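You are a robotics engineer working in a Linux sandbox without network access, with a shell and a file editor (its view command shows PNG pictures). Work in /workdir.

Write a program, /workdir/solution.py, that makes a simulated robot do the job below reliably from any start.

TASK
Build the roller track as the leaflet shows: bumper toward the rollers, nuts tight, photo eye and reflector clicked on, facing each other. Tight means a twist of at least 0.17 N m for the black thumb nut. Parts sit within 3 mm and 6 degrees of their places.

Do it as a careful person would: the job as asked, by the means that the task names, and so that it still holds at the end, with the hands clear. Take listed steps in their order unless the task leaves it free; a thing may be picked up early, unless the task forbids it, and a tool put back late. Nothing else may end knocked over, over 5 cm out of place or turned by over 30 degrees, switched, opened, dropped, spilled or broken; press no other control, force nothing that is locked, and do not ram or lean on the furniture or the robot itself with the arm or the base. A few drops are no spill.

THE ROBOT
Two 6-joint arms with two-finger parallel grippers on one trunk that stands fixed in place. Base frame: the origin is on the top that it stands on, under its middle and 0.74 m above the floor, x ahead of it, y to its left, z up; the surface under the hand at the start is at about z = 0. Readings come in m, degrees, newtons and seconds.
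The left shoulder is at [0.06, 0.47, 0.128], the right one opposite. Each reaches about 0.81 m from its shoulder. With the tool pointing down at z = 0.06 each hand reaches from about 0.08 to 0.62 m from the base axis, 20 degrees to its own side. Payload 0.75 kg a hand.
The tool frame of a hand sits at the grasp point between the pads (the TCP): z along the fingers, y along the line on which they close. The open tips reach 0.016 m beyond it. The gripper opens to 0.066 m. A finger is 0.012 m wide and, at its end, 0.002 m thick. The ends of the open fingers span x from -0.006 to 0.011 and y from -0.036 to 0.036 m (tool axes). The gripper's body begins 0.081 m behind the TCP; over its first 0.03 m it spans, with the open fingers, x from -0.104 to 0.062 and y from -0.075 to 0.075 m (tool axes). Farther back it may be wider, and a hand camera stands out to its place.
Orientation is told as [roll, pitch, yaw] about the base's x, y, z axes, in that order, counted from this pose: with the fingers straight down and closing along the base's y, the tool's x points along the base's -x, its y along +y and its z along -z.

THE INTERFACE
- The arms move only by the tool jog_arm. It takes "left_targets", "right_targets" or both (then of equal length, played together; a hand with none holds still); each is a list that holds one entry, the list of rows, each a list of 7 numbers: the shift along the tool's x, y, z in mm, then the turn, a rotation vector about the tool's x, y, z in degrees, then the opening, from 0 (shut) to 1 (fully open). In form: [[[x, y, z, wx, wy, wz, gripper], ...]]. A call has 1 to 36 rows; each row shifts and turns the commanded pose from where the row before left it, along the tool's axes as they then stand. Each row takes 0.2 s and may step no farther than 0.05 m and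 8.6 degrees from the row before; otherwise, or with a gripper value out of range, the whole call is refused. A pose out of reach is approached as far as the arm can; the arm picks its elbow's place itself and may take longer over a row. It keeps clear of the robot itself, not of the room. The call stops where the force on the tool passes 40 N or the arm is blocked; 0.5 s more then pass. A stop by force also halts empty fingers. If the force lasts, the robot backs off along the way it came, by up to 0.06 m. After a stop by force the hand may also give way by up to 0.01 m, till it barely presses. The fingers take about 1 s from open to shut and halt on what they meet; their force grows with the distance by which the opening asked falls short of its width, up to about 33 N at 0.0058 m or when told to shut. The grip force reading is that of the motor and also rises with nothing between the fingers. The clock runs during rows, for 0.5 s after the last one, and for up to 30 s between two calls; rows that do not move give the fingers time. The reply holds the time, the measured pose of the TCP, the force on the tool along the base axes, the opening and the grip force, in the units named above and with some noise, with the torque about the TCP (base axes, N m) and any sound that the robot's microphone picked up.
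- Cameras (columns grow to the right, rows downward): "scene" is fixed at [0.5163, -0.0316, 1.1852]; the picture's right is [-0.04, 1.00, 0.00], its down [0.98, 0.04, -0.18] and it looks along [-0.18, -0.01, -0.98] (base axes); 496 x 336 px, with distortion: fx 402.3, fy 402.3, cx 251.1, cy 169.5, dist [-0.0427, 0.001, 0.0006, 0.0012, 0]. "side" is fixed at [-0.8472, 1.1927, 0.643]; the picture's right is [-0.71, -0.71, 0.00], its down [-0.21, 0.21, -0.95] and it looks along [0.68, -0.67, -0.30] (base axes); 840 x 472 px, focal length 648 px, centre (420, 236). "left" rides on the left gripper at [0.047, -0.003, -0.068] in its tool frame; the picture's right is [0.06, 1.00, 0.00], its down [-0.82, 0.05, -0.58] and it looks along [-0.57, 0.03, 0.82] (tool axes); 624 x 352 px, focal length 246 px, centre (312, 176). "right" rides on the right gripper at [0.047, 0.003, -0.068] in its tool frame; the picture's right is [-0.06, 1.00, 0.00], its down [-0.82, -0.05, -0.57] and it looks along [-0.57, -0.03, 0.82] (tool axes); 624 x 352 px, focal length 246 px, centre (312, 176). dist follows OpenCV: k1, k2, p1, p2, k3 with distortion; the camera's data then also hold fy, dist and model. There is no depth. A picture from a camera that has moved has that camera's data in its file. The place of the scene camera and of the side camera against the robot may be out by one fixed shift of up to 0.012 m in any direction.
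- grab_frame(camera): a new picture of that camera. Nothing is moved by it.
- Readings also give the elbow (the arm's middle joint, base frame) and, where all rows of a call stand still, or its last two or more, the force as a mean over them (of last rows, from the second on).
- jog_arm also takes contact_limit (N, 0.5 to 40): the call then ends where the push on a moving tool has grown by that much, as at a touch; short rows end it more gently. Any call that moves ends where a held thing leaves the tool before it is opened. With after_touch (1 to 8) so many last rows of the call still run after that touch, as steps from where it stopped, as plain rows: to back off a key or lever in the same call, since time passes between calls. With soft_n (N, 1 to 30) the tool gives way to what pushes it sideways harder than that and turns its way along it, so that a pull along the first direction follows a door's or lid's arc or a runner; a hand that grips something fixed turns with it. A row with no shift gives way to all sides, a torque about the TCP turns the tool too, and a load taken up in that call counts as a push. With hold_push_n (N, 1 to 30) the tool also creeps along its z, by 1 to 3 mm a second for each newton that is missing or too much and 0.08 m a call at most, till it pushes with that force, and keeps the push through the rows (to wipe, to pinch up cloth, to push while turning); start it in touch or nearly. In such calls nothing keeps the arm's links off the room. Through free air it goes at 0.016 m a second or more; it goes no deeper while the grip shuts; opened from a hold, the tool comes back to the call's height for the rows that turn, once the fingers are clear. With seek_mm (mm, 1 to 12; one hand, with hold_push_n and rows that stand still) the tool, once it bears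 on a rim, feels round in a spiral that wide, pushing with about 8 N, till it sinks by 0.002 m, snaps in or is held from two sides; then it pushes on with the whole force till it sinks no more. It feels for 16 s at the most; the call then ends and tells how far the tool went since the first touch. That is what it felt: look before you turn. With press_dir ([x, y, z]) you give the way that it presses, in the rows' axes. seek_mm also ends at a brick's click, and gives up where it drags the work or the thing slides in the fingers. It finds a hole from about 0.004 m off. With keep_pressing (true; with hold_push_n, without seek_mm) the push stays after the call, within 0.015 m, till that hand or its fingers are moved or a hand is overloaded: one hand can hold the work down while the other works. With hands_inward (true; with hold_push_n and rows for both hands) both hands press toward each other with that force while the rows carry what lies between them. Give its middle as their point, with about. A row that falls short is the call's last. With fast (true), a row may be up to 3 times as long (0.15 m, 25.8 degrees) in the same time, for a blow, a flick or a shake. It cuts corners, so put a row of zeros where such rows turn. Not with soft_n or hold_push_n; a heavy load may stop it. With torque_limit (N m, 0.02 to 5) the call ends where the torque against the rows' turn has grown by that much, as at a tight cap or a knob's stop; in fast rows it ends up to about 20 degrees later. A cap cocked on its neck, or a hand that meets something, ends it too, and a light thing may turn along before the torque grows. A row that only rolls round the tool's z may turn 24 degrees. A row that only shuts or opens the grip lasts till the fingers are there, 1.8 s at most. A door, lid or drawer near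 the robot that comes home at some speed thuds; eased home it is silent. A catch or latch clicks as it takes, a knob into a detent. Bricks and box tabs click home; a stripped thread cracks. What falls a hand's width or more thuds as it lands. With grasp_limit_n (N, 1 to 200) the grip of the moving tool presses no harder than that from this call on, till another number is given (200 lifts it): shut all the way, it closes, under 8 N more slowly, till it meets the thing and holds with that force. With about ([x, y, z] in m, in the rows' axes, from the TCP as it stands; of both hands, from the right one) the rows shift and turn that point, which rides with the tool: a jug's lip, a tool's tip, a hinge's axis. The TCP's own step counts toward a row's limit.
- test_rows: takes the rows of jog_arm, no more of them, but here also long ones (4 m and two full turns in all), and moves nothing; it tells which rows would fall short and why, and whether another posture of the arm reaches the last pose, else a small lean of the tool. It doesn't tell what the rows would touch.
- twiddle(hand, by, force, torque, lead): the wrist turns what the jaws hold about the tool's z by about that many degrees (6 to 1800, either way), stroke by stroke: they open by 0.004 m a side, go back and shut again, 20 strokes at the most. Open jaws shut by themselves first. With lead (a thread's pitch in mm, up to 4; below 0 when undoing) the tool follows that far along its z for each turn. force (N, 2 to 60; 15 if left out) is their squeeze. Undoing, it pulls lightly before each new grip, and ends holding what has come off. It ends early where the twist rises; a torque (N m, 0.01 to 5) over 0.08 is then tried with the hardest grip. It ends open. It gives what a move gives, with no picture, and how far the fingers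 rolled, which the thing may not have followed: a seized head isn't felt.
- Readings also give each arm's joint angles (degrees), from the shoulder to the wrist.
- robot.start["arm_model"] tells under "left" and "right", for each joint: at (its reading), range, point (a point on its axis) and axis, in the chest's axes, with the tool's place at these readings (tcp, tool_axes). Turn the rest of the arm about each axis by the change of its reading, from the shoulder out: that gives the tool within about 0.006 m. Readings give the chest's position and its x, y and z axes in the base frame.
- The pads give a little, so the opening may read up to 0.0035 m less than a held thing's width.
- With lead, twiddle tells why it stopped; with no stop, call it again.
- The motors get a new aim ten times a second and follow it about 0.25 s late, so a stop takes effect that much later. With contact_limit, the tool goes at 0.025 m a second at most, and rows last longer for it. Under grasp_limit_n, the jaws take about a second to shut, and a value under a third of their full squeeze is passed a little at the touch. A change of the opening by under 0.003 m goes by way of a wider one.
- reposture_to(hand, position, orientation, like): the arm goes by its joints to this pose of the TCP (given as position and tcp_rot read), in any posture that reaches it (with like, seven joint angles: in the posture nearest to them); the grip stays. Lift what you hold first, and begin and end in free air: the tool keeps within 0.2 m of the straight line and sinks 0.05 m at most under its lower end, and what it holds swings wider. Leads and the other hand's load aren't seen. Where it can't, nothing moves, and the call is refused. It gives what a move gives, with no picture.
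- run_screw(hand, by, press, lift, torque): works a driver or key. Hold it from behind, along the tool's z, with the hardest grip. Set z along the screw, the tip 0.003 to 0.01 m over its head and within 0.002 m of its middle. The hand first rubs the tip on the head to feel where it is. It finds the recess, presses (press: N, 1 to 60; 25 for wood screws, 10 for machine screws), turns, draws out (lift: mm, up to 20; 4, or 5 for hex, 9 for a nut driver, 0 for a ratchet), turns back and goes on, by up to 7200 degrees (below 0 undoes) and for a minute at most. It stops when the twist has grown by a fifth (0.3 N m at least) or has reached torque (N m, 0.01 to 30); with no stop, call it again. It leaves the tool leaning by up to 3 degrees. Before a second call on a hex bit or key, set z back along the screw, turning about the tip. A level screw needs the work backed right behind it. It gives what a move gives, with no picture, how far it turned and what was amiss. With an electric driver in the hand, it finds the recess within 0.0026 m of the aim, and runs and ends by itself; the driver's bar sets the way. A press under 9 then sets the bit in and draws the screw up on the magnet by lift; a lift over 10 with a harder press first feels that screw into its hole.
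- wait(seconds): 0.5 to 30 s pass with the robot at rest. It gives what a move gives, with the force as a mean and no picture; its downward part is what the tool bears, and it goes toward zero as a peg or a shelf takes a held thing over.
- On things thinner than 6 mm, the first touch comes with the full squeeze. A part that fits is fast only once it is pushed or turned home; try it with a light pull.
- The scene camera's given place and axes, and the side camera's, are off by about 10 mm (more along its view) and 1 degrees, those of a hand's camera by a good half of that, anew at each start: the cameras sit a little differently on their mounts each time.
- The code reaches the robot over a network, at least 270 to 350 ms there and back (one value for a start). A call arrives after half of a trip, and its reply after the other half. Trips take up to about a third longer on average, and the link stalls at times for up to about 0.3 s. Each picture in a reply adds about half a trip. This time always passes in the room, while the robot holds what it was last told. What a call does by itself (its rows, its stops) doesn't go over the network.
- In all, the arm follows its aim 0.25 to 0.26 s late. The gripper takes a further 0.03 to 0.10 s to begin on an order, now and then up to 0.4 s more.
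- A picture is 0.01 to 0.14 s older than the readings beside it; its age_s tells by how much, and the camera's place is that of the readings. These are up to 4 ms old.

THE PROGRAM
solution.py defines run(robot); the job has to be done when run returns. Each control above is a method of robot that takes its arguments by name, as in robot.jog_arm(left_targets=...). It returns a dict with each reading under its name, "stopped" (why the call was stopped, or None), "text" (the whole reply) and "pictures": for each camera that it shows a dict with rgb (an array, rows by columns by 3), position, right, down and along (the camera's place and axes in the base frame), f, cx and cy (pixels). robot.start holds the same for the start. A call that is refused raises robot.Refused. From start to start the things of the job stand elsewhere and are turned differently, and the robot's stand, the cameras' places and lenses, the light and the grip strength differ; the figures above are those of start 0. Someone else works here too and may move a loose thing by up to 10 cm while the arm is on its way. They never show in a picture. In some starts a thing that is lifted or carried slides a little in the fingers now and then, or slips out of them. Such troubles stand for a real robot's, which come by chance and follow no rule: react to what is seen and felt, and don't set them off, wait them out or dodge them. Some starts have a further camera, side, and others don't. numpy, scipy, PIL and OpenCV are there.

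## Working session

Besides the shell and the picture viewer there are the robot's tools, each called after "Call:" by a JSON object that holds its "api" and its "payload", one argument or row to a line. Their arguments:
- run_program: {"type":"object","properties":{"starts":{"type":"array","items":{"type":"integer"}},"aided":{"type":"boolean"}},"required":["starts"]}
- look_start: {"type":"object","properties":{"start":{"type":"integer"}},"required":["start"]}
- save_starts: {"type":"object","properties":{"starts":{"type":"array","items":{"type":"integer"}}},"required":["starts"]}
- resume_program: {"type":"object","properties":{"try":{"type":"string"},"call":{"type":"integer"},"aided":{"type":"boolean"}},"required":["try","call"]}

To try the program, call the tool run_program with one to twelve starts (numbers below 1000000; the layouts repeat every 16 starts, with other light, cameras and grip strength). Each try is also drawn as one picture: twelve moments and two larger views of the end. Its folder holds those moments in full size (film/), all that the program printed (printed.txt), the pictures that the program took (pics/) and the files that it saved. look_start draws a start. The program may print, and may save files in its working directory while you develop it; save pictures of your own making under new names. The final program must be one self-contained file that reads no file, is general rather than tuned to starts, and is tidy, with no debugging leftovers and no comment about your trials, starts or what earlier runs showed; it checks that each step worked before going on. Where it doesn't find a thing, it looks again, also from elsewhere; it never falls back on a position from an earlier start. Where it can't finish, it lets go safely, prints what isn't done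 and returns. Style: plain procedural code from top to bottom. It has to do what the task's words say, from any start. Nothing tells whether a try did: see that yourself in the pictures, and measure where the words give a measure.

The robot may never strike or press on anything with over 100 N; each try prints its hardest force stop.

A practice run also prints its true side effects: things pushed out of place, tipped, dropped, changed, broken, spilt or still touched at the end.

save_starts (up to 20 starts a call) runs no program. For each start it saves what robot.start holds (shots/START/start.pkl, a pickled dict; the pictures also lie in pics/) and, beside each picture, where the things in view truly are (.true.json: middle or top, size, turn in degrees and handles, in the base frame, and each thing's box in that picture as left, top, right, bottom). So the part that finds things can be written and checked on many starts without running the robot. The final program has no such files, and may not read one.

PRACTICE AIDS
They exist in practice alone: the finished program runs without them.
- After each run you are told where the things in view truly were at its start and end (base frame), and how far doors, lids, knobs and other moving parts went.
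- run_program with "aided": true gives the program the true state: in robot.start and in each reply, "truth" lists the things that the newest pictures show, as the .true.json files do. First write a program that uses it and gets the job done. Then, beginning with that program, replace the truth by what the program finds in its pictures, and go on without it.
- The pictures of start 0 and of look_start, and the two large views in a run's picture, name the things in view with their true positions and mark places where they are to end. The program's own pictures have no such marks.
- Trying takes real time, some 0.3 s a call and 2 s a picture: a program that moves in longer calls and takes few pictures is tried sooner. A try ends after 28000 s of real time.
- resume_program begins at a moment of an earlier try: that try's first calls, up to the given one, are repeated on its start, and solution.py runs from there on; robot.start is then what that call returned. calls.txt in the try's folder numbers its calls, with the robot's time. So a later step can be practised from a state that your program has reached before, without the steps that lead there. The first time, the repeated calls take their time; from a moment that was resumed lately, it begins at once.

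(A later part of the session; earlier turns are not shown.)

```bash
cd /workdir && ls && wc -l src/*.py
```

```text
dev
pics
runs
shots
solution.py
src
src_021
src_022
start0
tools
v
  168 src/a_geo.py
   60 src/b_shapes.py
  227 src/c_see.py
  243 src/d_arm.py
  277 src/e_plan.py
  118 src/f_move.py
  408 src/g_find.py
  453 src/h_work.py
 1954 total
```

```bash
cd /workdir && cat src/h_work.py
```

```text
# ---------------------------------------------------------------- taking, handing over and putting down

def set_grip(hand, opening, **options):
    return play(hand, [arms[hand]['aim']], opening, **options)


def let_go(hand, opening):
    """Opens the fingers and draws them back."""
    set_grip(hand, opening)
    follow(hand, [tool(hand) @ pose(-25 * Z), within_reach(hand, shifted(tool(hand) @ pose(-35 * Z), 15 * Z))], mm=15)


def close_on(way):
    """From a little short of a grip, moves in and closes the fingers. Gives by how much they miss the thing's width, or 0."""
    hand, thing = way['hand'], way['thing']
    grip = where(thing) @ way['grip']
    follow(hand, [grip @ pose(-35 * Z), grip @ pose(-19 * Z)], way['opening'], 15)
    hold_at(hand, grip @ pose(-19 * Z), min(1.5, (way['opening'] - way['width']) / 6), 2.5, 16 * Z)
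    follow(hand, [grip], mm=8, free=False)
    if carry(tool(hand), 16 * Z)[2] > carry(grip, 16 * Z)[2] + 1.5:
        follow(hand, [shifted(grip, -1 * Z)], free=False)
    log('at grip', unstep(inv(grip) @ tool(hand)))
    set_grip(hand, 0, grasp_limit_n=200)
    off = arms[hand]['opening'] - way['width']
    log('closed', arms[hand]['opening'], way['width'])
    if not -4 < off < 1:
        world['bad_grips'].append(grip)
        let_go(hand, way['opening'])
        return off
    hand_over(thing, hand)
    squared = step(unstep(thing['pose'] @ way['grip']) * [1, 0, 1, 0, 1, 0]) @ inv(way['grip'])
    thing.update(pose=squared, anchor=squared, width=way['width'], k=way['k'])
    return 0


def look_closely(hand, thing, grip):
    """Looks at a loose thing and its neighbours from a little short of a grip, and from farther off if it does not show."""
    views = [within_reach(hand, where(thing) @ grip @ pose((x, 0, z))) for x, z in ((25, -55), (0, -55), (25, -35), (0, -35), (-20, -45))]
    view = max(views, key=lambda T: min(10, clearance(T, gripper(0, 56), obstacles())))
    park(other(hand))
    travel(hand, view, 56)
    pic = look(hand)
    if not observe_lying(thing, pic):
        pic = look_at(hand, middle(thing), 190, 40)
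        if not (pic and observe_lying(thing, pic, 6)):
            miss(thing)
        travel(hand, view, 56)
        pic = look(hand)
        observe_lying(thing, pic, 2)
    for near in world['things']:
        if near is not thing and near['on'] == 'table' and norm(carry(where(near), KINDS[near['kind']]['cloud']) - view[:3, 3]).min() < 75:
            observe(near, pic, 3, 1.5)
    world['pegs'] = []
    if KINDS[thing['kind']]['small'] and not over_bed(middle(thing)):
        find_pegs(pic, middle(thing))


def take(way):
    """Picks a thing up as planned. Does not, and tells so, if a close look calls for a new plan."""
    hand, thing = way['hand'], way['thing']
    before = middle(thing)
    look_closely(hand, thing, way['grip'])
    now = hold(thing, hand, way['k'], obstacles(thing))
    log('hold', now['cost'], now['opening'], 'pegs', sum(map(len, world['pegs'])))
    if norm(middle(thing) - before) > 15 or now['cost'] > way['cost'] + 1:
        return False
    thing['home'] = where(thing)
    off = close_on(now)
    if off:
        thing.update(sure=not KINDS[thing['kind']]['small'], empties=thing['empties'] + (off < 0))
        if thing['empties'] > 1:
            miss(thing)
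        raise Setback(f"the fingers missed the {thing['kind']}")
    follow(hand, [shifted(tool(hand), 15 * Z), within_reach(hand, shifted(tool(hand), 55 * Z))], mm=15)
    return True


def pass_across(way):
    """Gives the held thing to the other hand."""
    giver, thing, then = way['hand'], way['thing'], way['then']
    taker = other(giver)
    park(taker)
    travel(giver, way['meeting'] @ inv(thing['pose']))
    observe_held(thing, look(giver))
    travel(taker, where(thing) @ then['grip'] @ pose(-100 * Z), 56)
    follow(taker, [where(thing) @ then['grip'] @ pose(-45 * Z)], mm=25)
    passed = observe(thing, look(taker), 2, 1) and not close_on(then)
    if passed:
        let_go(giver, way['width'] + 20)
    thing['pose'] = thing['anchor']
    empty = giver if passed else taker
    follow(empty, [tool(empty) @ pose(-50 * Z)])
    park(empty)
    if not passed:
        thing['jams'] += 1
        raise Setback(f"the other hand did not get the {thing['kind']}")


def set_down(thing, spots):
    """Puts a held thing down at the first of these spots that its hand can reach."""
    hand, points = thing['on'], obstacles()
    for spot in spots:
        _, end, opening = plan_place(hand, thing, inv(thing['pose']), thing['width'], spot, points, 25)
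        if end is not None:
            park(other(hand))
            travel(hand, shifted(end, 25 * Z) @ inv(thing['pose']))
            observe_held(thing, look(hand))
            follow(hand, [shifted(end, height * Z) @ inv(thing['pose']) for height in (15, -3)], mm=5, free=False)
            thing.update(on='table', pose=end, jams=0)
            return let_go(hand, opening)
    raise Setback(f"the {thing['kind']} cannot be put down")


def put_away(thing):
    """Puts a held thing down: where it came from, else flat on a free spot, else as it hangs in the fingers."""
    home = [] if over_bed(carry(thing['home'], KINDS[thing['kind']]['middle'])) else [thing['home']]
    set_down(thing, home + sorted(free_spots(thing, FACES), key=lambda spot: -round(spot[2, 2])) + free_spots(thing, [spin(Y, 180) @ thing['pose']]))


def fetch(name, place):
    """Gets a part into a grip that suits its place. One that lies on the bed comes first."""
    for _ in range(6):
        things = list(filter(None, map(held, HANDS)))
        if not things and (world['lost'] is not None or not loose_parts(name)):
            search_table(name)
        things = things or [t for t in loose_parts(name) if over_bed(middle(t))] or loose_parts(name)
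        if not things:
            raise Setback(f'no {name} was found')
        if not any(thing['sure'] for thing in things):
            inspect(things[0])
        way = things[0]['jams'] < 2 and plan([thing for thing in things if thing['sure']], world['bed'] @ place)
        if not way:
            if things[0]['on'] in HANDS:
                put_away(things[0])
            world.update(pegs=[], bad_grips=[])
            lose(things[0], 'has to be looked at and taken anew')
        thing = way['thing']
        log('PLAN', name, way['hand'], way['cost'], 'then' in way, 'spot' in way, middle(thing), 'lean', angle((where(thing) @ way['grip'])[:3, 2], -Z), 'x', way['grip'][0, 3])
        if thing['on'] in HANDS or take(way):
            if 'then' in way:
                pass_across(way)
            if 'spot' not in way:
                return thing
            set_down(thing, [way['spot']])
    raise Setback(f'the {name} could not be brought into the right grip')


# ---------------------------------------------------------------- fitting

def above(thing, end, height, aside=(0, 0, 0)):
    """The tool's pose that holds a thing this high over its place on the bed."""
    return world['bed'] @ shifted(end, height * Z + aside) @ inv(thing['pose'])


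def gaps(thing, end):
    """How far a thing's two key points are from their places, in the bed's axes."""
    keys = KINDS[thing['kind']]['keys']
    return carry(inv(world['bed']) @ where(thing), keys) - carry(end, keys)


def unsettle_bed(mm):
    world['doubt'][30:, 30:] += np.diag([mm, mm, mm / 3]) ** 2


def sight_both(thing, hands):
    """Matches the bed and a held thing to a picture from each of these hands. Gives the last match of the bed."""
    for hand in hands:
        pic = look(hand)
        fit = sight_bed(pic)
        observe_held(thing, pic)
    return fit


def regain_bed(hand):
    """Looks for the bed anew: near where it was, and then everywhere."""
    unsettle_bed(10)
    pic = look_at(hand, world['bed'][:3, 3], 270)
    if not (pic and sight_bed(pic)['match'] > 0.35):
        find_bed(hand)


def bring_over(thing, end):
    """Carries a thing to above its place, by way of a pose from which the bed is in plain view."""
    hand, its = thing['on'], KINDS[thing['kind']]
    height = max(its['rims'][0] + 30, 80 - carry(end, its['cloud'])[:, 2].min())
    aside = unit(carry(inv(world['bed']), SHOULDER[hand]) - end[:3, 3]) * [30, 30, 0]
    park(other(hand))
    travel(hand, above(thing, end, height, aside))
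    fit = sight_both(thing, [hand])
    if fit['count'] > 200 and fit['match'] < 0.25 and not thing.pop('doubted', False):
        thing['doubted'] = True
        regain_bed(other(hand))
        raise Setback('the bed had to be found anew')
    follow(hand, [above(thing, end, height), above(thing, end, its['rims'][0] + 7)], mm=20)


def post_watcher(thing):
    """Brings the free hand to where it sees a held thing from the side of the fingers. Gives that hand in a list, if there is room."""
    holder, hand, target = thing['on'], other(thing['on']), middle(thing)
    wrist = links(holder, joints_for(holder, tool(holder)))[3]
    points = np.vstack([carry(tool(holder), gripper_cloud(thing['width'])), carry(wrist, cloud(cylinder(0, 0, 50, -300, 30), 12))])
    points = np.vstack([obstacles(), points, points - 35 * Z])
    aside = (heading(tool(holder)[:3, 1]) - heading(target - SHOULDER[hand]) + 90) % 180 - 90
    for distance in (230, 270, 310):
        view = viewpoint(hand, target - 15 * Z, distance, np.clip(aside, -50, 50), 55, points)
        if view is not None:
            travel(hand, view, 66)
            return [hand]
    return []


def feel_in(thing, end, rim, hands):
    """Lowers a thing past a rim, with a small spiral if it comes to rest there. Tells whether it went in."""
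    spiral = [0.2 * t * np.array([np.cos(t), np.sin(t), 0]) for t in np.linspace(0, 6 * np.pi, 30)]
    for asides in ([], spiral):
        follow(thing['on'], [above(thing, end, rim - 7, aside) for aside in asides + [0 * Z]], mm=4, free=False)
        sight_both(thing, hands)
        log('wiggled' if asides else 'down', rim, gaps(thing, end).ravel())
        if gaps(thing, end)[:, 2].max() < rim - 3:
            return True
    return False


def thread_in(thing, end):
    """Aims a thing and lowers it until it has started into its place. The other hand watches where one view is not enough."""
    hand, its = thing['on'], KINDS[thing['kind']]
    hands = [hand]
    for attempt in range(3):
        if hands == [hand] and (attempt or thing['kind'] == 'end stop'):
            hands += post_watcher(thing)
        sight_both(thing, hands)
        hold_at(hand, above(thing, end, its['rims'][0] + 4), 0.6, 2, carry(thing['pose'], its['keys']))
        log('hover', hands, gaps(thing, end).ravel())
        if all(feel_in(thing, end, rim, hands) for rim in its['rims']):
            return
        unsettle_bed(1)
        follow(hand, [shifted(tool(hand), (its['rims'][0] + 7 - gaps(thing, end)[:, 2].min()) * Z)], mm=5, free=False)
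    thing['jams'] += 1
    raise Setback(f"the {thing['kind']} does not go in")


def clicked():
    return world['heard'].rfind('snap') > world['heard'].rfind('pop')


def put(thing, place):
    """Fits a held thing and lets go of it. A nut is left on its thread, the photo eye and the reflector are pushed on until they snap."""
    hand, name = thing['on'], thing['kind']
    cost, end, opening = plan_place(hand, thing, inv(thing['pose']), thing['width'], world['bed'] @ place, obstacles())
    if end is None:
        thing['jams'] += 2
        raise Setback(f'the {name} has turned in the fingers')
    end = inv(world['bed']) @ end
    log('place', cost, opening, 'lean', angle(above(thing, end, 0)[:3, 2], -Z))
    seat, world['heard'] = shifted(end, THREAD * (name == 'nut') * Z), ''
    bring_over(thing, end)
    thread_in(thing, end)
    for push in range(2, 15 if name in CLICKING else 3, 2):
        if not clicked():
            follow(hand, [above(thing, seat, -push)], mm=5, free=False)
            log('seated', push, gaps(thing, end).ravel(), arms[hand]['force'])
    thing.update(on='bed', pose=seat, place=place, fitter=hand, jams=0)
    let_go(hand, opening)
    park(other(hand))


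def sits(thing, seat):
    """Whether a thing is as near to its seat as it can only be when it has gone in."""
    off, turn = gaps(thing, seat), unstep(inv(seat) @ thing['pose'])[3:]
    log('result', off.ravel(), turn)
    if 'roller' in thing['kind']:
        return np.abs(off).max() < 5
    return np.abs(off).max() < 3 and (norm(turn[:2]) < 10 if thing['kind'] == 'nut' else norm(turn) < 5)


def check_seat(thing):
    """Looks at a fitted thing, from up to three sides, until it is seen to sit. If it does not, it counts as loose again."""
    hand, seat, seen = thing['fitter'], thing['pose'], None
    unsettle_bed(0.5)
    for aside in (None, 40, -60):
        pic = look(hand) if aside is None else look_at(hand, middle(thing), 190, aside)
        if pic:
            sight_bed(pic)
            if observe(thing, pic, 1.5, 1) or observe(thing, pic, 5, 4):
                fits, seen, thing['pose'] = sits(thing, seat), where(thing), seat
                if fits and (clicked() or thing['kind'] not in CLICKING):
                    thing['fitter'] = None
                    return
    if seen is None:
        lose(thing, 'is not to be seen in its place')
    thing.update(on='table', pose=seen, place=None)
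    raise Setback(f"the {thing['kind']} does not sit in its place")


# ---------------------------------------------------------------- tightening

THREAD = 5.4   # a nut starts on its thread this far above its seat, and sinks 1 mm a turn


def over_nut(hand, nut, roll, aside=0.0):
    """The pose with the fingertips at a nut's rim and the wrist at this roll. The tool leans only if it must, to reach."""
    T = pose(where(nut)[:3, 3] + 19.5 * Z, 180 * Y)
    short = within_reach(hand, T)[:3, 3] - T[:3, 3]
    T = turned(T, np.degrees(np.cross(Z, short) / 212), carry(T, 12 * Z))
    return T @ spin(Z, roll - joints_for(hand, T)[5]) @ pose(-aside * X)


def plan_strokes(nut):
    """The hand that turns a nut best, and the wrist's rolls between which it stays clear of what stands near."""
    ways, rolls = [], np.arange(-150, 151, 10)
    for hand in HANDS:
        poses = [over_nut(hand, nut, roll) for roll in rolls]
        marks = ''.join(' o'[int(clearance(T, gripper(0, 66), world['fixtures']) > 12)] for T in poses)
        arc = max(marks.split(' '), key=len)
        cost = angle(poses[15][:3, 2], -Z) + min(strain(hand, poses[15]), 9) + 30 / (len(arc) + 0.1)
        ways.append((cost, hand, rolls[marks.index(arc)], rolls[marks.index(arc) + len(arc) - 1]))
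    return min(ways)[1:]


def roll_to(hand, roll, **options):
    """Turns the wrist alone."""
    by = roll - joints_for(hand, tool(hand))[5]
    count = int(abs(by) / 22) + 1
    return play(hand, [arms[hand]['aim'] @ spin(Z, by * (k + 1) / count) for k in range(count)], **options)


def nut_gap(hand, nut, turned_by):
    """Looks how high a nut stands over its seat. Where it does not show, its last turn tells."""
    guess = max(gaps(nut, nut['place'])[0, 2] - turned_by / 360, 0)
    nut['pose'] = shifted(nut['place'], guess * Z)
    unsettle_bed(0.3)
    pic = look(hand)
    sight_bed(pic)
    seen = observe(nut, pic, (0.5, 0.5, 1.2), 0.5)
    gap = gaps(nut, nut['place'])[0, 2]
    log('NUT', seen, guess, gaps(nut, nut['place'])[0])
    nut['pose'] = shifted(nut['place'], max(gap, 0) * Z)
    return gap


def grip_nut(hand, nut, T, force):
    hold_at(hand, T, 0.7, 1.5, 12 * Z)
    set_grip(hand, 0, grasp_limit_n=force)
    if not 19 < arms[hand]['opening'] < 27:
        nut['fitter'] = hand
        raise Setback('the fingers missed the nut')


def run_down(hand, nut, first, last):
    """Runs a nut down to near its seat in long strokes, with a grip so light that it slips if the nut gets there."""
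    gap = nut_gap(hand, nut, 0)
    for _ in range(3000 // (last - first)):
        if gap < 0.8:
            break
        arc = min(last - first, 360 * (gap - 0.4))
        grip_nut(hand, nut, over_nut(hand, nut, first), 12)
        reply = roll_to(hand, first + arc, torque_limit=0.12)
        log('ROLLED', arc, reply[hand + '_moment'][2], arms[hand]['opening'], gaps(dict(nut, on=hand, pose=pose(19.5 * Z)), nut['place'])[0])
        set_grip(hand, 36)
        roll_to(hand, first)
        gap = nut_gap(hand, nut, arc)
        if reply['stopped']:
            break


def wrench(hand, nut, first, last):
    """One stroke with a hard grip, in short steps. Tells whether the twist rose well above what makes a nut tight."""
    roll_to(hand, first)
    roll, twists = first + 10, [0]
    idle = np.clip(follow(hand, [over_nut(hand, nut, roll, 2)])[hand + '_moment'][2], 0, 0.15)
    grip_nut(hand, nut, over_nut(hand, nut, roll, 2), 200)
    while roll < last and twists[-1] < 0.28 and np.sum(np.array(twists) > 0.21) < 4:
        roll += 8 if twists[-1] > 0.08 else 20
        twists.append(follow(hand, [over_nut(hand, nut, roll, 2)], free=False)[hand + '_moment'][2] - idle)
    log('HARD', idle, np.array(twists), arms[hand]['opening'], arms[hand]['force'], gaps(dict(nut, on=hand, pose=pose((2, 0, 19.5))), nut['place'])[0])
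    set_grip(hand, 36)
    return nut_gap(hand, nut, roll - first) < 2.5 and (twists[-1] >= 0.28 or np.sum(np.array(twists) > 0.21) >= 4)


def tighten(nut):
    hand, first, last = plan_strokes(nut)
    log('STROKES', hand, first, last)
    if last - first < 40:
        raise Setback('there is no room to turn the nut')
    park(other(hand))
    travel(hand, within_reach(hand, shifted(over_nut(hand, nut, first), 30 * Z)), 40)
    run_down(hand, nut, first, last)
    first, last = np.clip((first + last) // 2 + np.array([-80, 80]), first, last - 20)
    if not any(wrench(hand, nut, first, last) for _ in range(1000 // (last - first))):
        raise Setback('the nut does not come tight')
    let_go(hand, 40)


# ---------------------------------------------------------------- the job

def draw_back():
    """After a setback: lifts low hands out of the work, with empty fingers a little opened."""
    unsettle_bed(1.5)
    for hand in sorted(HANDS, key=lambda hand: held(hand) is not None):
        if tool(hand)[2, 3] < 115:
            if not held(hand):
                set_grip(hand, max(arms[hand]['opening'] + 6, 66 * arms[hand]['grip']))
            follow(hand, [shifted(tool(hand), 20 * Z), within_reach(hand, shifted(tool(hand), (140 - tool(hand)[2, 3]) * Z))], mm=12)


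def persist(what, action, *arguments):
    """Does a step, and takes it up again after a setback. Tells whether it got done."""
    for attempt in range(10):
        try:
            if attempt:
                draw_back()
            action(*arguments)
            return True
        except (Setback, world['robot'].Refused) as why:
            print(f'{what}: {why}')
    return False


def fitted_at(place):
    return next((thing for thing in world['things'] if thing.get('place') is place), None)


def install(name, place):
    if not fitted_at(place):
        put(fetch(name, place), place)
    if fitted_at(place)['fitter']:
        check_seat(fitted_at(place))
    if name == 'nut':
        tighten(fitted_at(place))


def stand_clear():
    for thing in list(filter(None, map(held, HANDS))):
        put_away(thing)
    for hand in HANDS:
        park(hand)


def run(robot):
    begin(robot)
    steps = []
    undone = [] if persist('find the bed', calibrate) else ['everything, as the bed was not found']
    for group in places() if not undone else ():
        hand = 'right' if 'roller' in group[0][0] else 'left'
        group.sort(key=lambda part: -norm((world['bed'] @ part[1])[:3, 3] - SHOULDER[hand]))
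        steps += [(f'fit the {name}', install, name, place) for name, place in group]
    while steps and persist(*steps[0]):
        steps.pop(0)
    undone += [what for what, *_ in steps]
    persist('take the hands away', stand_clear)
    print('Not done: ' + '; '.join(undone) if undone else 'The roller track is built.')
```

```bash
cd /workdir && cat src/g_find.py
```

```text
# ---------------------------------------------------------------- finding things

CELLS = np.dstack([*np.mgrid[-100:760:2, -650:650:2], np.full((430, 650), 18)]).astype(np.float32)
ANY = (-9, 9)
COLOURS = dict(table=((-0.4, -0.1), (0.11, 0.35), (-0.6, 0.5)), white=((-0.15, 0.2), (-0.2, 0.12), (0.15, 9)), steel=((-0.2, 0.2), (-0.2, 0.15), (-0.4, 9)),
               teal=((-9, -0.12), (-9, 0.1), (-0.5, 9)), orange=((0.35, 9), (-9, -0.3), ANY), yellow=((-0.1, 0.4), (-9, -0.35), ANY),
               red=((0.3, 9), (-0.3, 9), ANY), blue=(ANY, (0.33, 9), ANY), black=((-0.2, 0.2), (-0.2, 0.16), (-9, -0.05)))
FACES = [spin(X, a) for a in (0, 90, 180, 270)]
BOXES = [spin(Z, a) @ face for a in range(0, 360, 30) for face in FACES + [spin(Y, 90), spin(Y, -90)]]
# Of each part: its colours, the least score that counts as a find, and then what it may look like from above:
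# colour (None for dark), length, width, ways to rest.
LOOKS = {
    'rail': (['teal'], 0.3, ('teal', 285, 14, FACES[:2])),
    'strip': (['steel'], 0.3, ('white', 285, 16, FACES)),
    'end stop': (['yellow', 'black'], 0.22, ('yellow', 136, 14, HALF_TURN), ('yellow', 136, 50, [a @ b for a in HALF_TURN for b in FACES[1::2]])),
    'orange roller': (['orange'], 0.18, ('orange', 110, 20, FACES[:1])),
    'steel roller': (['steel'], 0.12, ('white', 112, 14, FACES[:1])),
    'photo eye': (['blue', 'red'], 0.22, ('blue', 24, 24, BOXES)),
    'nut': (['black'], 0.28, (None, 6, 6, FACES[::2]), (None, 22, 22, FACES[::2] + [spin(Z, a) @ spin(X, b) for a in range(0, 360, 30) for b in (45, 90)])),
    'reflector': (['black', 'red'], 0.22, ('red', 20, 20, BOXES), (None, 26, 26, BOXES))}


def on_plane(pic, pixels, height):
    """Where the rays through these pixels meet a level plane."""
    rays = np.c_[(pixels - pic['centre']) / pic['f'], np.ones(len(pixels))] @ pic['pose'][:3, :3].T
    eye = pic['pose'][:3, 3]
    return eye + rays * (height - eye[2]) / np.minimum(rays[:, 2:], -0.05)


def patches(pic, value, levels, height):
    """The patches in which a value passes each level, as seen on a level plane: pose (x along the patch), length and width."""
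    for level in levels:
        for contour in cv2.findContours((value > level).astype(np.uint8), cv2.RETR_LIST, cv2.CHAIN_APPROX_SIMPLE)[0]:
            if cv2.contourArea(contour, True) < -4:
                (x, y), (a, b), turn = cv2.minAreaRect(on_plane(pic, contour[:, 0], height)[:, :2].astype(np.float32))
                if -80 < x < 720 and abs(y) < 680:
                    yield pose((x, y, height), (turn + 90 * (b > a)) * Z), max(a, b), min(a, b)


def level(T):
    return pose(T[:3, 3] * [1, 1, 0], heading(T[:3, 0]) * Z)


def on_table(pic, T):
    """A pose from a far camera, slid along the line of sight until it stands on the table."""
    sight = T[:3, 3] - pic['pose'][:3, 3]
    return level(shifted(T, -sight * T[2, 3] / sight[2]))


def spot_bed(pic):
    """Poses of the bed that suit a picture, best first. Its two long sides are bright."""
    bright = cv2.GaussianBlur(pic['rgb'][..., 1].astype(np.float32), (0, 0), 0.7)
    lines = np.array([[(x, y, 18) for x in range(-135, 136, 10)] for y in (-65, 65, -40, 40, -88, 88)])
    guesses = []
    for T, length, width in patches(pic, bright, np.percentile(bright, 99.7) * np.array([0.55, 0.7, 0.85]), 18):
        if 100 < length < 380 and width < 60:
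            for x in np.arange(-10, 11) * 10:
                for y in (-65, 65):
                    guess = T @ pose((x, y, -18))
                    shades = sample(bright, project(pic, carry(inv(pic['pose']) @ guess, lines))).mean(1)
                    guesses.append((shades[:2].min() + shades[:2].mean() - 2 * shades[2:].max(), guess))
    chosen = []
    for _, guess in sorted(guesses, key=lambda pair: -pair[0]):
        if len(chosen) < 3 and all(norm(guess[:3, 3] - T[:3, 3]) > 35 for T in chosen):
            chosen.append(guess)
    fits = [hunt(pic, built(), T @ flip, np.diag([12, 5, 10, 1, 1, 2])) for T in chosen for flip in HALF_TURN]
    return sorted(fits, key=lambda fit: -fit['match'])


def spot_leaflet(pic):
    fits = [hunt(pic, LEAFLET, pose((x, y, 0)), np.diag([20, 30, 5, 1, 1, 2])) for x in (440, 480, 520, 560, 600) for y in (-45, 45)]
    return max(fits, key=lambda fit: fit['match'])


def viewpoint(hand, target, distance, aside, slant, points):
    """A pose for seeing a place from about this many degrees aside of the shoulder, clear of the points, or None."""
    sight = carry(MOUNT[hand], distance * unit([0, -0.1, 1]))
    facing = heading(target - SHOULDER[hand]) + aside
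    turns, pitches = np.mgrid[-160:161:20, -40:36:15].reshape(2, -1)
    poses = np.array([pose(target, (facing + turn) * Z) @ pose(turn=(180 + pitch) * Y) @ pose(-sight) for turn, pitch in zip(turns, pitches)])
    costs = strain(hand, poses) + ((pitches - 35 + slant) / 30) ** 2 + (turns / 70) ** 2
    return next((poses[k] for k in np.argsort(costs) if costs[k] < 9 and clearance(poses[k], gripper(0, 66), points) >= 20), None)


def look_at(hand, target, distance, aside=0, slant=7):
    """A picture of a place, or None if there is no room to take it."""
    view = viewpoint(hand, target, distance, aside, slant, obstacles())
    if view is None:
        return None
    park(other(hand))
    travel(hand, view, None if held(hand) else 66)
    return look(hand)


def scene():
    return prepare(world['robot'].grab_frame(camera='scene')['pictures']['scene'])


def find_bed(hand):
    """Finds the bed in the scene picture, and then exactly in a hand's picture. Gives how far the two differ."""
    for each in HANDS:
        park(each)
    far = scene()
    for rough in (on_table(far, fit['pose'])[:3, 3] for fit in spot_bed(far)[:3]):
        for aside in (0, 60, -60):
            pic = look_at(hand, rough, 270, aside)
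            for fit in spot_bed(pic)[:1] if pic else ():
                world['bed'] = level(fit['pose'])
                world['doubt'][30:, 30:] += np.diag([15, 15, 4]) ** 2
                if fit['match'] > 0.35 and sight_bed(pic)['match'] > 0.35:
                    return world['bed'][:3, 3] - rough
    raise Setback('the bed is not to be seen')


def calibrate():
    """Learns the cameras' mounts, the places of the leaflet and the bed, and how the arms' readings err."""
    pictures = world['robot'].start['pictures']
    far = prepare(pictures['scene'])
    world['leaflet'] = on_table(far, spot_leaflet(far)['pose'])
    world['fixtures'] = fixtures()
    for hand in HANDS:
        if find_mount(hand, prepare(pictures[hand])) < 0.7:
            park(hand)
            find_mount(hand, look(hand))
    shift = find_bed('right')
    for hand, side in (('right', -1), ('left', 1)):
        pics = (look_at(hand, world['bed'][:3, 3] + (x, 40 * side, 0), 230, aside * side) for x, aside in ((0, 10), (50, -60), (-40, 80)))
        if sum(sight_bed(pic)['match'] > 0.4 for pic in pics if pic) < 2:
            raise Setback(f'the {hand} camera does not make out the bed')
    world['leaflet'] = shifted(world['leaflet'], shift)
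    world['fixtures'] = fixtures()


def survey(aside):
    """Pictures of the whole table."""
    spots = [(290, 110), (110, 80), (50, 270), (170, 210), (230, 330), (270, 540), (400, 370), (510, 540), (570, 340), (440, 160)]
    pics = []
    for hand, side in (('left', 1), ('right', -1)):
        for x, y in spots:
            pic = look_at(hand, np.array([x, y * side, 0]), 290, aside * side)
            if pic:
                if abs(y) < 150:
                    sight_bed(pic)
                pics.append(pic)
    return pics


def tints(pic, points):
    """What shows at these points: redness, blueness and brightness, judged by the table's blue, and the way to the fingers or the rim."""
    if 'tints' not in pic:
        red, green, blue = np.log(cv2.GaussianBlur(pic['rgb'], (0, 0), 0.6).astype(np.float32) + 8).transpose(2, 0, 1)
        tint = np.dstack([red - green, blue - green, green])
        v, u = np.mgrid[:green.shape[0]:4, :green.shape[1]:4]
        rays = np.c_[(np.c_[u.ravel(), v.ravel()] - pic['centre']) / pic['f'], np.ones(u.size)]
        free = ~hidden(np.zeros(3), 300 * rays, pic['fingers'], 1.5).reshape(u.shape)
        table = tint[::4, ::4][free]
        table = table[(table[:, 1] - table[:, 0] > 0.25) & (table[:, 1] > 0.1)]
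        table = np.median(table, axis=0) - [-0.24, 0.21, 0] if len(table) > 200 else [0, 0, 4.8]
        free = cv2.distanceTransform(np.pad(free, 1).astype(np.uint8), cv2.DIST_L2, 3)[1:-1, 1:-1]
        pic['tints'] = (500 * np.dstack([tint - table, cv2.resize(4 * free - 4, green.shape[::-1]).clip(max=50)])).astype(np.int16)
    seen = carry(inv(pic['pose']), points)
    return sample(pic['tints'], project(pic, seen)) * (seen[..., 2:] > 0) / 500


def suits(colour, tint):
    """How well tints suit a colour, from 0 to 1. Each of the three has a range, with soft ends."""
    low, high = np.array(COLOURS[colour]).T
    return (np.minimum(tint[..., :3] - low, high - tint[..., :3]) / [0.15, 0.12, 0.3] + 0.5).clip(0, 1).min(-1)


def plan_view(pics):
    """The table's tints from above, each cell from the pictures that see it most steeply."""
    total, weights = 0, 1e-30
    for pic in pics:
        tint = tints(pic, CELLS)
        weight = (tint[..., 3:].clip(0, 12) / 12) ** 2 * unit(pic['pose'][:3, 3] - CELLS)[..., 2:] ** 40
        total, weights = total + tint[..., :3] * weight, weights + weight
    return (total / weights).astype(np.float32)


def cells(points):
    index = ((points[..., :2] - CELLS[0, 0, :2]) / 2).round().astype(int).clip(0, np.array(CELLS.shape[:2]) - 1)
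    return index[..., 0], index[..., 1]


def covered(points):
    """The cells of the plan view that lie under these points, or nearly."""
    mask = np.zeros(CELLS.shape[:2], np.uint8)
    mask[cells(points)] = 1
    return cv2.dilate(mask, np.ones((5, 5))) > 0


def zones(length, width, turn, half):
    """Weights for the mean over an oblong in the plan view, and over a band along each of its ends and sides."""
    along, across = np.tensordot(spin(Z, -turn)[:2, :2], 2 * np.mgrid[-half:half + 1, -half:half + 1], 1)
    outs = np.array([along - length / 2, -along - length / 2, across - width / 2, -across - width / 2])
    side = outs.argmax(0)
    out = outs.max(0) - 6 * (length > 50) * (side < 2)
    areas = np.array([(0.5 - outs.max(0) / 2).clip(0, 1), *((out > 1.5) & (out < 4 + width / 4) & (side == k) for k in range(4))])
    return areas / areas.sum((1, 2), keepdims=True)


def peaks(value, length, width, taken):
    """The oblongs of this size in which a value of the plan view stands out from all sides: by how much, and their poses."""
    half = int(length / 4) + 8
    best, turns, found = np.zeros_like(value), np.zeros_like(value), []
    for turn in np.linspace(0, 180, int(length / width * 3.3) if length > width else 1, endpoint=False):
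        score = cv2.filter2D(value, -1, np.tensordot([1, -0.1, -0.1, -0.4, -0.4], zones(length, width, turn, half), 1)) * ~taken
        best, turns = np.maximum(best, score), np.where(score > best, turn, turns)
    padded = np.pad(value, half, 'edge')
    while len(found) < 60 and best.max() > 0.08:
        i, j = np.unravel_index(best.argmax(), best.shape)
        means = (zones(length, width, turns[i, j], half) * padded[i:i + 2 * half + 1, j:j + 2 * half + 1]).sum((1, 2))
        T = pose(CELLS[i, j] * [1, 1, 0], turns[i, j] * Z)
        found.append((means[0] - (means[1:].max() + np.sort(means[1:])[-2]) / 2, T))
        corners = carry(T, np.array([(-1, -1, 0), (-1, 1, 0), (1, 1, 0), (1, -1, 0)]) * (length / 2 + 8, width / 2 + 8, 0))
        cv2.fillConvexPoly(best, ((corners - CELLS[0, 0])[:, 1::-1] / 2).round().astype(np.int32), 0)
    return sorted(found, key=lambda peak: -peak[0])


def best_views(pics, points):
    """The pictures that show these points, the clearest first."""
    sizes = [np.mean(tints(pic, points)[:, 3] > 2) / norm(points.mean(0) - pic['pose'][:3, 3]) ** 3 for pic in pics]
    return [pics[k] for k in np.argsort(sizes)[::-1] if sizes[k] > 0.2 * max(sizes)]


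@functools.cache
def painted(name):
    """Points on a part for each of its colours. The second colour is that of its last solid."""
    solids = KINDS[name]['shape']['solids']
    clouds = [cloud(dict(solids=some), 2) for some in ([solids[:-1], solids[-1:]] if len(LOOKS[name][0]) > 1 else [solids])]
    return [points[np.random.default_rng(0).choice(len(points), 150)] for points in clouds]


def colouring(name, T, pics):
    """How well the pictures bear out the colours of a part at T."""
    solids, votes = moved(dict(KINDS[name]['shape'], edges=[], tubes=[]), T)['solids'], []
    for colour, points in zip(LOOKS[name][0], painted(name)):
        points, agree = carry(T, points), []
        for pic in pics:
            tint = tints(pic, points)
            agree.extend(suits(colour, tint[(tint[:, 3] > 0) & ~hidden(pic['pose'][:3, 3], points, solids, -0.3)]))
        votes.append((np.sum(agree) + 3) / (len(agree) + 10))
    return np.mean(votes)


def on_shine(pic, T, spread):
    """Draws a steel roller's pose onto the bright line that runs down its middle, and narrows the spread to suit."""
    across = unit(np.cross(carry(inv(T), pic['pose'][:3, 3]), X))
    xs, ways = np.mgrid[-46:47:4, -12:12.1:0.5]
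    tint = tints(pic, carry(T, xs[..., None] * X + ways[..., None] * across))
    shine = np.maximum(0, tint[..., 2] - tint[..., 2].max(1, keepdims=True) + 0.2) ** 2
    shown = (tint[..., 3].min(1) > 0) & (np.ptp(tint[..., 2], axis=1) > 0.3) & (shine[:, [0, -1]].max(1) == 0)
    if shown.sum() < 8:
        return T, spread
    halves = np.array_split(np.c_[xs[:, 0], (shine * ways).sum(1) / shine.sum(1)][shown], 2)
    xs, ways = np.array([np.median(half, axis=0) for half in halves]).T
    J = np.array([np.r_[across, np.radians(np.cross(x * X, across))] for x in xs])
    told = J.T @ np.linalg.inv([[1.7, 1.5], [1.5, 1.7]])
    doubt = np.linalg.inv(np.linalg.inv(spread @ spread.T) + told @ J)
    return T @ step(doubt @ told @ ways), np.linalg.cholesky(doubt)


def examine(name, T, spread, pics, witnesses):
    """Fits a part to one picture after another. Gives the weight of the evidence, how well edges and colours suit, and the pose."""
    matches, counts = [], []
    for pic in pics if name == 'steel roller' else ():
        T, spread = on_shine(pic, T, spread)
    for pic in pics:
        fit = track(pic, KINDS[name]['shape'], T, spread, pic['blocking'], 2)
        matches.append(fit['match'])
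        counts.append(fit['count'] + 0.1)
        if fit['match'] > 0.3:
            left = np.linalg.inv(np.linalg.inv(spread @ spread.T) + fit['told'])
            T, spread = fit['pose'], np.linalg.cholesky(left + np.diag([1, 1, 1, 0.4, 0.4, 0.4]) ** 2)
    score = np.average(matches, weights=counts) * (0.3 + 0.7 * colouring(name, T, witnesses))
    return score * np.sqrt(np.mean(counts)), score, T


def over_bed(point):
    return (np.abs(carry(inv(world['bed']), point)[:2]) < (175, 80)).all()


def recognise(name, spot, rests, pics):
    """The most likely pose of a part that rests in one of these ways at a spot, and how likely it is."""
    its, guesses = KINDS[name], []
    on_bed = over_bed(spot[:3, 3])
    floor, doubt = (25, 15) if on_bed else (4, 4)
    pics = best_views(pics, carry(spot, its['cloud'][::11] - its['middle'] + (floor + 10) * Z))[:4]
    for rest in rests if pics else ():
        T = spot @ rest @ pose(-its['middle'])
        T = shifted(T, (floor - carry(T, its['cloud'])[:, 2].min()) * Z)
        spread = loose(T, its['middle'], np.array([5, 5, doubt]), np.array([5, 5, 12] if its['small'] else [2, 2, 2]) * (1 + on_bed))
        guesses.append(examine(name, T, spread, pics[:1], pics))
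    guesses = [T for _, _, T in sorted(guesses, key=lambda guess: -guess[0])[:4]]
    fits = [examine(name, T, loose(T, its['middle'], np.array([2.5, 2.5, doubt]), 6 if its['small'] else 2), pics + pics[:1], pics) for T in guesses]
    return max(fits, key=lambda fit: fit[0], default=(0, 0, spot))[1:]


def missing(name):
    return KINDS[name]['count'] - sum(thing['kind'] == name for thing in world['things'])


def overlaps(thing, others):
    """Whether a thing's middle lies within one of the others."""
    for each in others:
        its = KINDS[each['kind']]
        if (np.abs(carry(inv(where(each)), middle(thing)) - its['middle']) < its['size'] / 2 + 3).all():
            return True
    return False


def off_limits(plan):
    """The cells of a plan view in which no part can lie: off the table, under the leaflet, at the pole and at the feet of the arms."""
    at_leaflet = carry(inv(world['leaflet']), CELLS)
    blue = cv2.erode((suits('table', plan) > 0.5).astype(np.uint8), np.ones((7, 7)))
    world['bare'] = world['bare'] | (blue > 0)
    barred = ((at_leaflet[..., 0] > -8) & (np.abs(at_leaflet[..., 1]) < 222)) | ((CELLS[..., 0] < 50) & (np.abs(CELLS[..., 1]) < 55))
    barred |= norm((np.abs(CELLS) - SHOULDER['left'])[..., :2]) < 100
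    if blue.any():
        barred |= cv2.fillConvexPoly(np.ones_like(blue), cv2.convexHull(cv2.findNonZero(blue)), 0) > 0
    return barred


def candidates(name, plan, taken, pics):
    """The things that may be parts of this kind, the likeliest first. A place at which a closer look found nothing counts less."""
    found, small = [], KINDS[name]['small']
    for colour, length, width, rests in LOOKS[name][2:]:
        value = suits(colour, plan) if colour else -plan[..., 1:].sum(-1).clip(-1.2, 0.3)
        for contrast, spot in peaks(value.astype(np.float32), length, width, taken)[:missing(name) + (3 if colour else 8)]:
            if contrast > 0.05:
                score, T = recognise(name, spot, rests, pics)
                thing = dict(kind=name, on='table', pose=T, sure=not small or (name == 'nut' and T[2, 2] > 0.97), jams=0, empties=0)
                misses = sum(kind == name and norm((middle(thing) - point)[:2]) < 10 for kind, point in world['misses'])
                found.append(dict(thing, score=score * 0.7 ** misses * (1 if small else min(1, contrast / 0.4))))
    return sorted(found, key=lambda thing: -thing['score'])


def take_stock(pics, wanted=None):
    """Adds the parts that the pictures show and that are not known yet, the long ones first. Of the wanted kind, a hint will do."""
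    if not pics:
        return
    plan = plan_view(pics)
    barred = off_limits(plan)
    on_bed = (np.abs(carry(inv(world['bed']), CELLS)[..., :2]) < (175, 85)).all(-1)
    taken = barred | covered(carry(world['bed'], BED_CLOUD[(BED_CLOUD[:, 2] > 12) | (np.abs(BED_CLOUD[:, 1]) > 76)]))
    for name in filter(missing, LOOKS):
        lying = [thing for thing in world['things'] if thing['on'] not in HANDS]
        for thing in lying:
            taken |= covered(carry(where(thing), KINDS[thing['kind']]['cloud']))
        for pic in pics:
            pic['blocking'] = [part for thing in lying for part in solids_of(thing)]
        found = candidates(name, plan, taken | (on_bed & (name not in world['strays'] | {wanted})), pics)
        log('  stock', name, *(f"{t['score']:.2f}" for t in found[:missing(name) + 2]))
        for thing in found:
            least = LOOKS[name][1] * (0.55 if name == wanted and not loose_parts(name) else 1)
            if missing(name) and thing['score'] > least and not barred[cells(middle(thing))] and not overlaps(thing, world['things']):
                world['things'].append(thing)


def nearest_hand(point):
    return min(HANDS, key=lambda hand: norm(point - SHOULDER[hand]))


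def inspect(thing):
    """Looks closely at a small part from three sides, and works out anew how it lies."""
    name, spot = thing['kind'], middle(thing)
    pics = list(filter(None, (look_at(nearest_hand(spot), spot, 160, aside, 40) for aside in (-115, 0, 115))))
    for pic in pics:
        pic['blocking'] = blocking(pic, [t for t in world['things'] if t is not thing])
    score, T = recognise(name, pose(spot * [1, 1, 0]), LOOKS[name][-1][-1], pics)
    log('INSPECT', score, unstep(inv(where(thing)) @ T), T[2, :3])
    if score < LOOKS[name][1]:
        miss(thing)
    thing.update(pose=T, sure=True)


def miss(thing):
    world['misses'].append((thing['kind'], middle(thing)))
    lose(thing, 'is not where it was')


def find_pegs(pic, spot):
    """Notes the tray's bright pegs around a spot."""
    grid = spot * [1, 1, 0] + np.dstack([*np.mgrid[-35:35:0.5, -35:35:0.5], np.full((140, 140), TRAY + 6)])
    _, _, bright, free = tints(pic, grid).astype(np.float32).transpose(2, 0, 1)
    points = grid[(cv2.morphologyEx(bright, cv2.MORPH_TOPHAT, np.ones((19, 19))) > 0.45) & (bright > 0.15) & (free > 0)][::5]
    points = points[~hidden(pic['pose'][:3, 3], points - 3 * Z, blocking(pic, world['things']), 1.5)]
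    world['pegs'] = [points, points + 3 * Z]


def loose_parts(name):
    return [thing for thing in world['things'] if thing['kind'] == name and thing['on'] == 'table']


def search_table(name):
    """Looks for parts that are not known: around where one went missing, then everywhere, and at last all over again."""
    spot, world['lost'] = world['lost'], None
    if spot is not None:
        take_stock(list(filter(None, (look_at(nearest_hand(spot), spot * [1, 1, 0], 290, aside) for aside in (0, 70, -70)))))
    for afresh in (False, True):
        if not loose_parts(name) or (missing(name) and name in world['strays'] and not afresh):
            world['things'] = [thing for thing in world['things'] if thing['on'] != 'table' or not afresh]
            pics = survey((0, 70, -70, 35)[world['surveys'] % 4])
            take_stock(pics, name if world['surveys'] else None)
            world['surveys'] += 1
```

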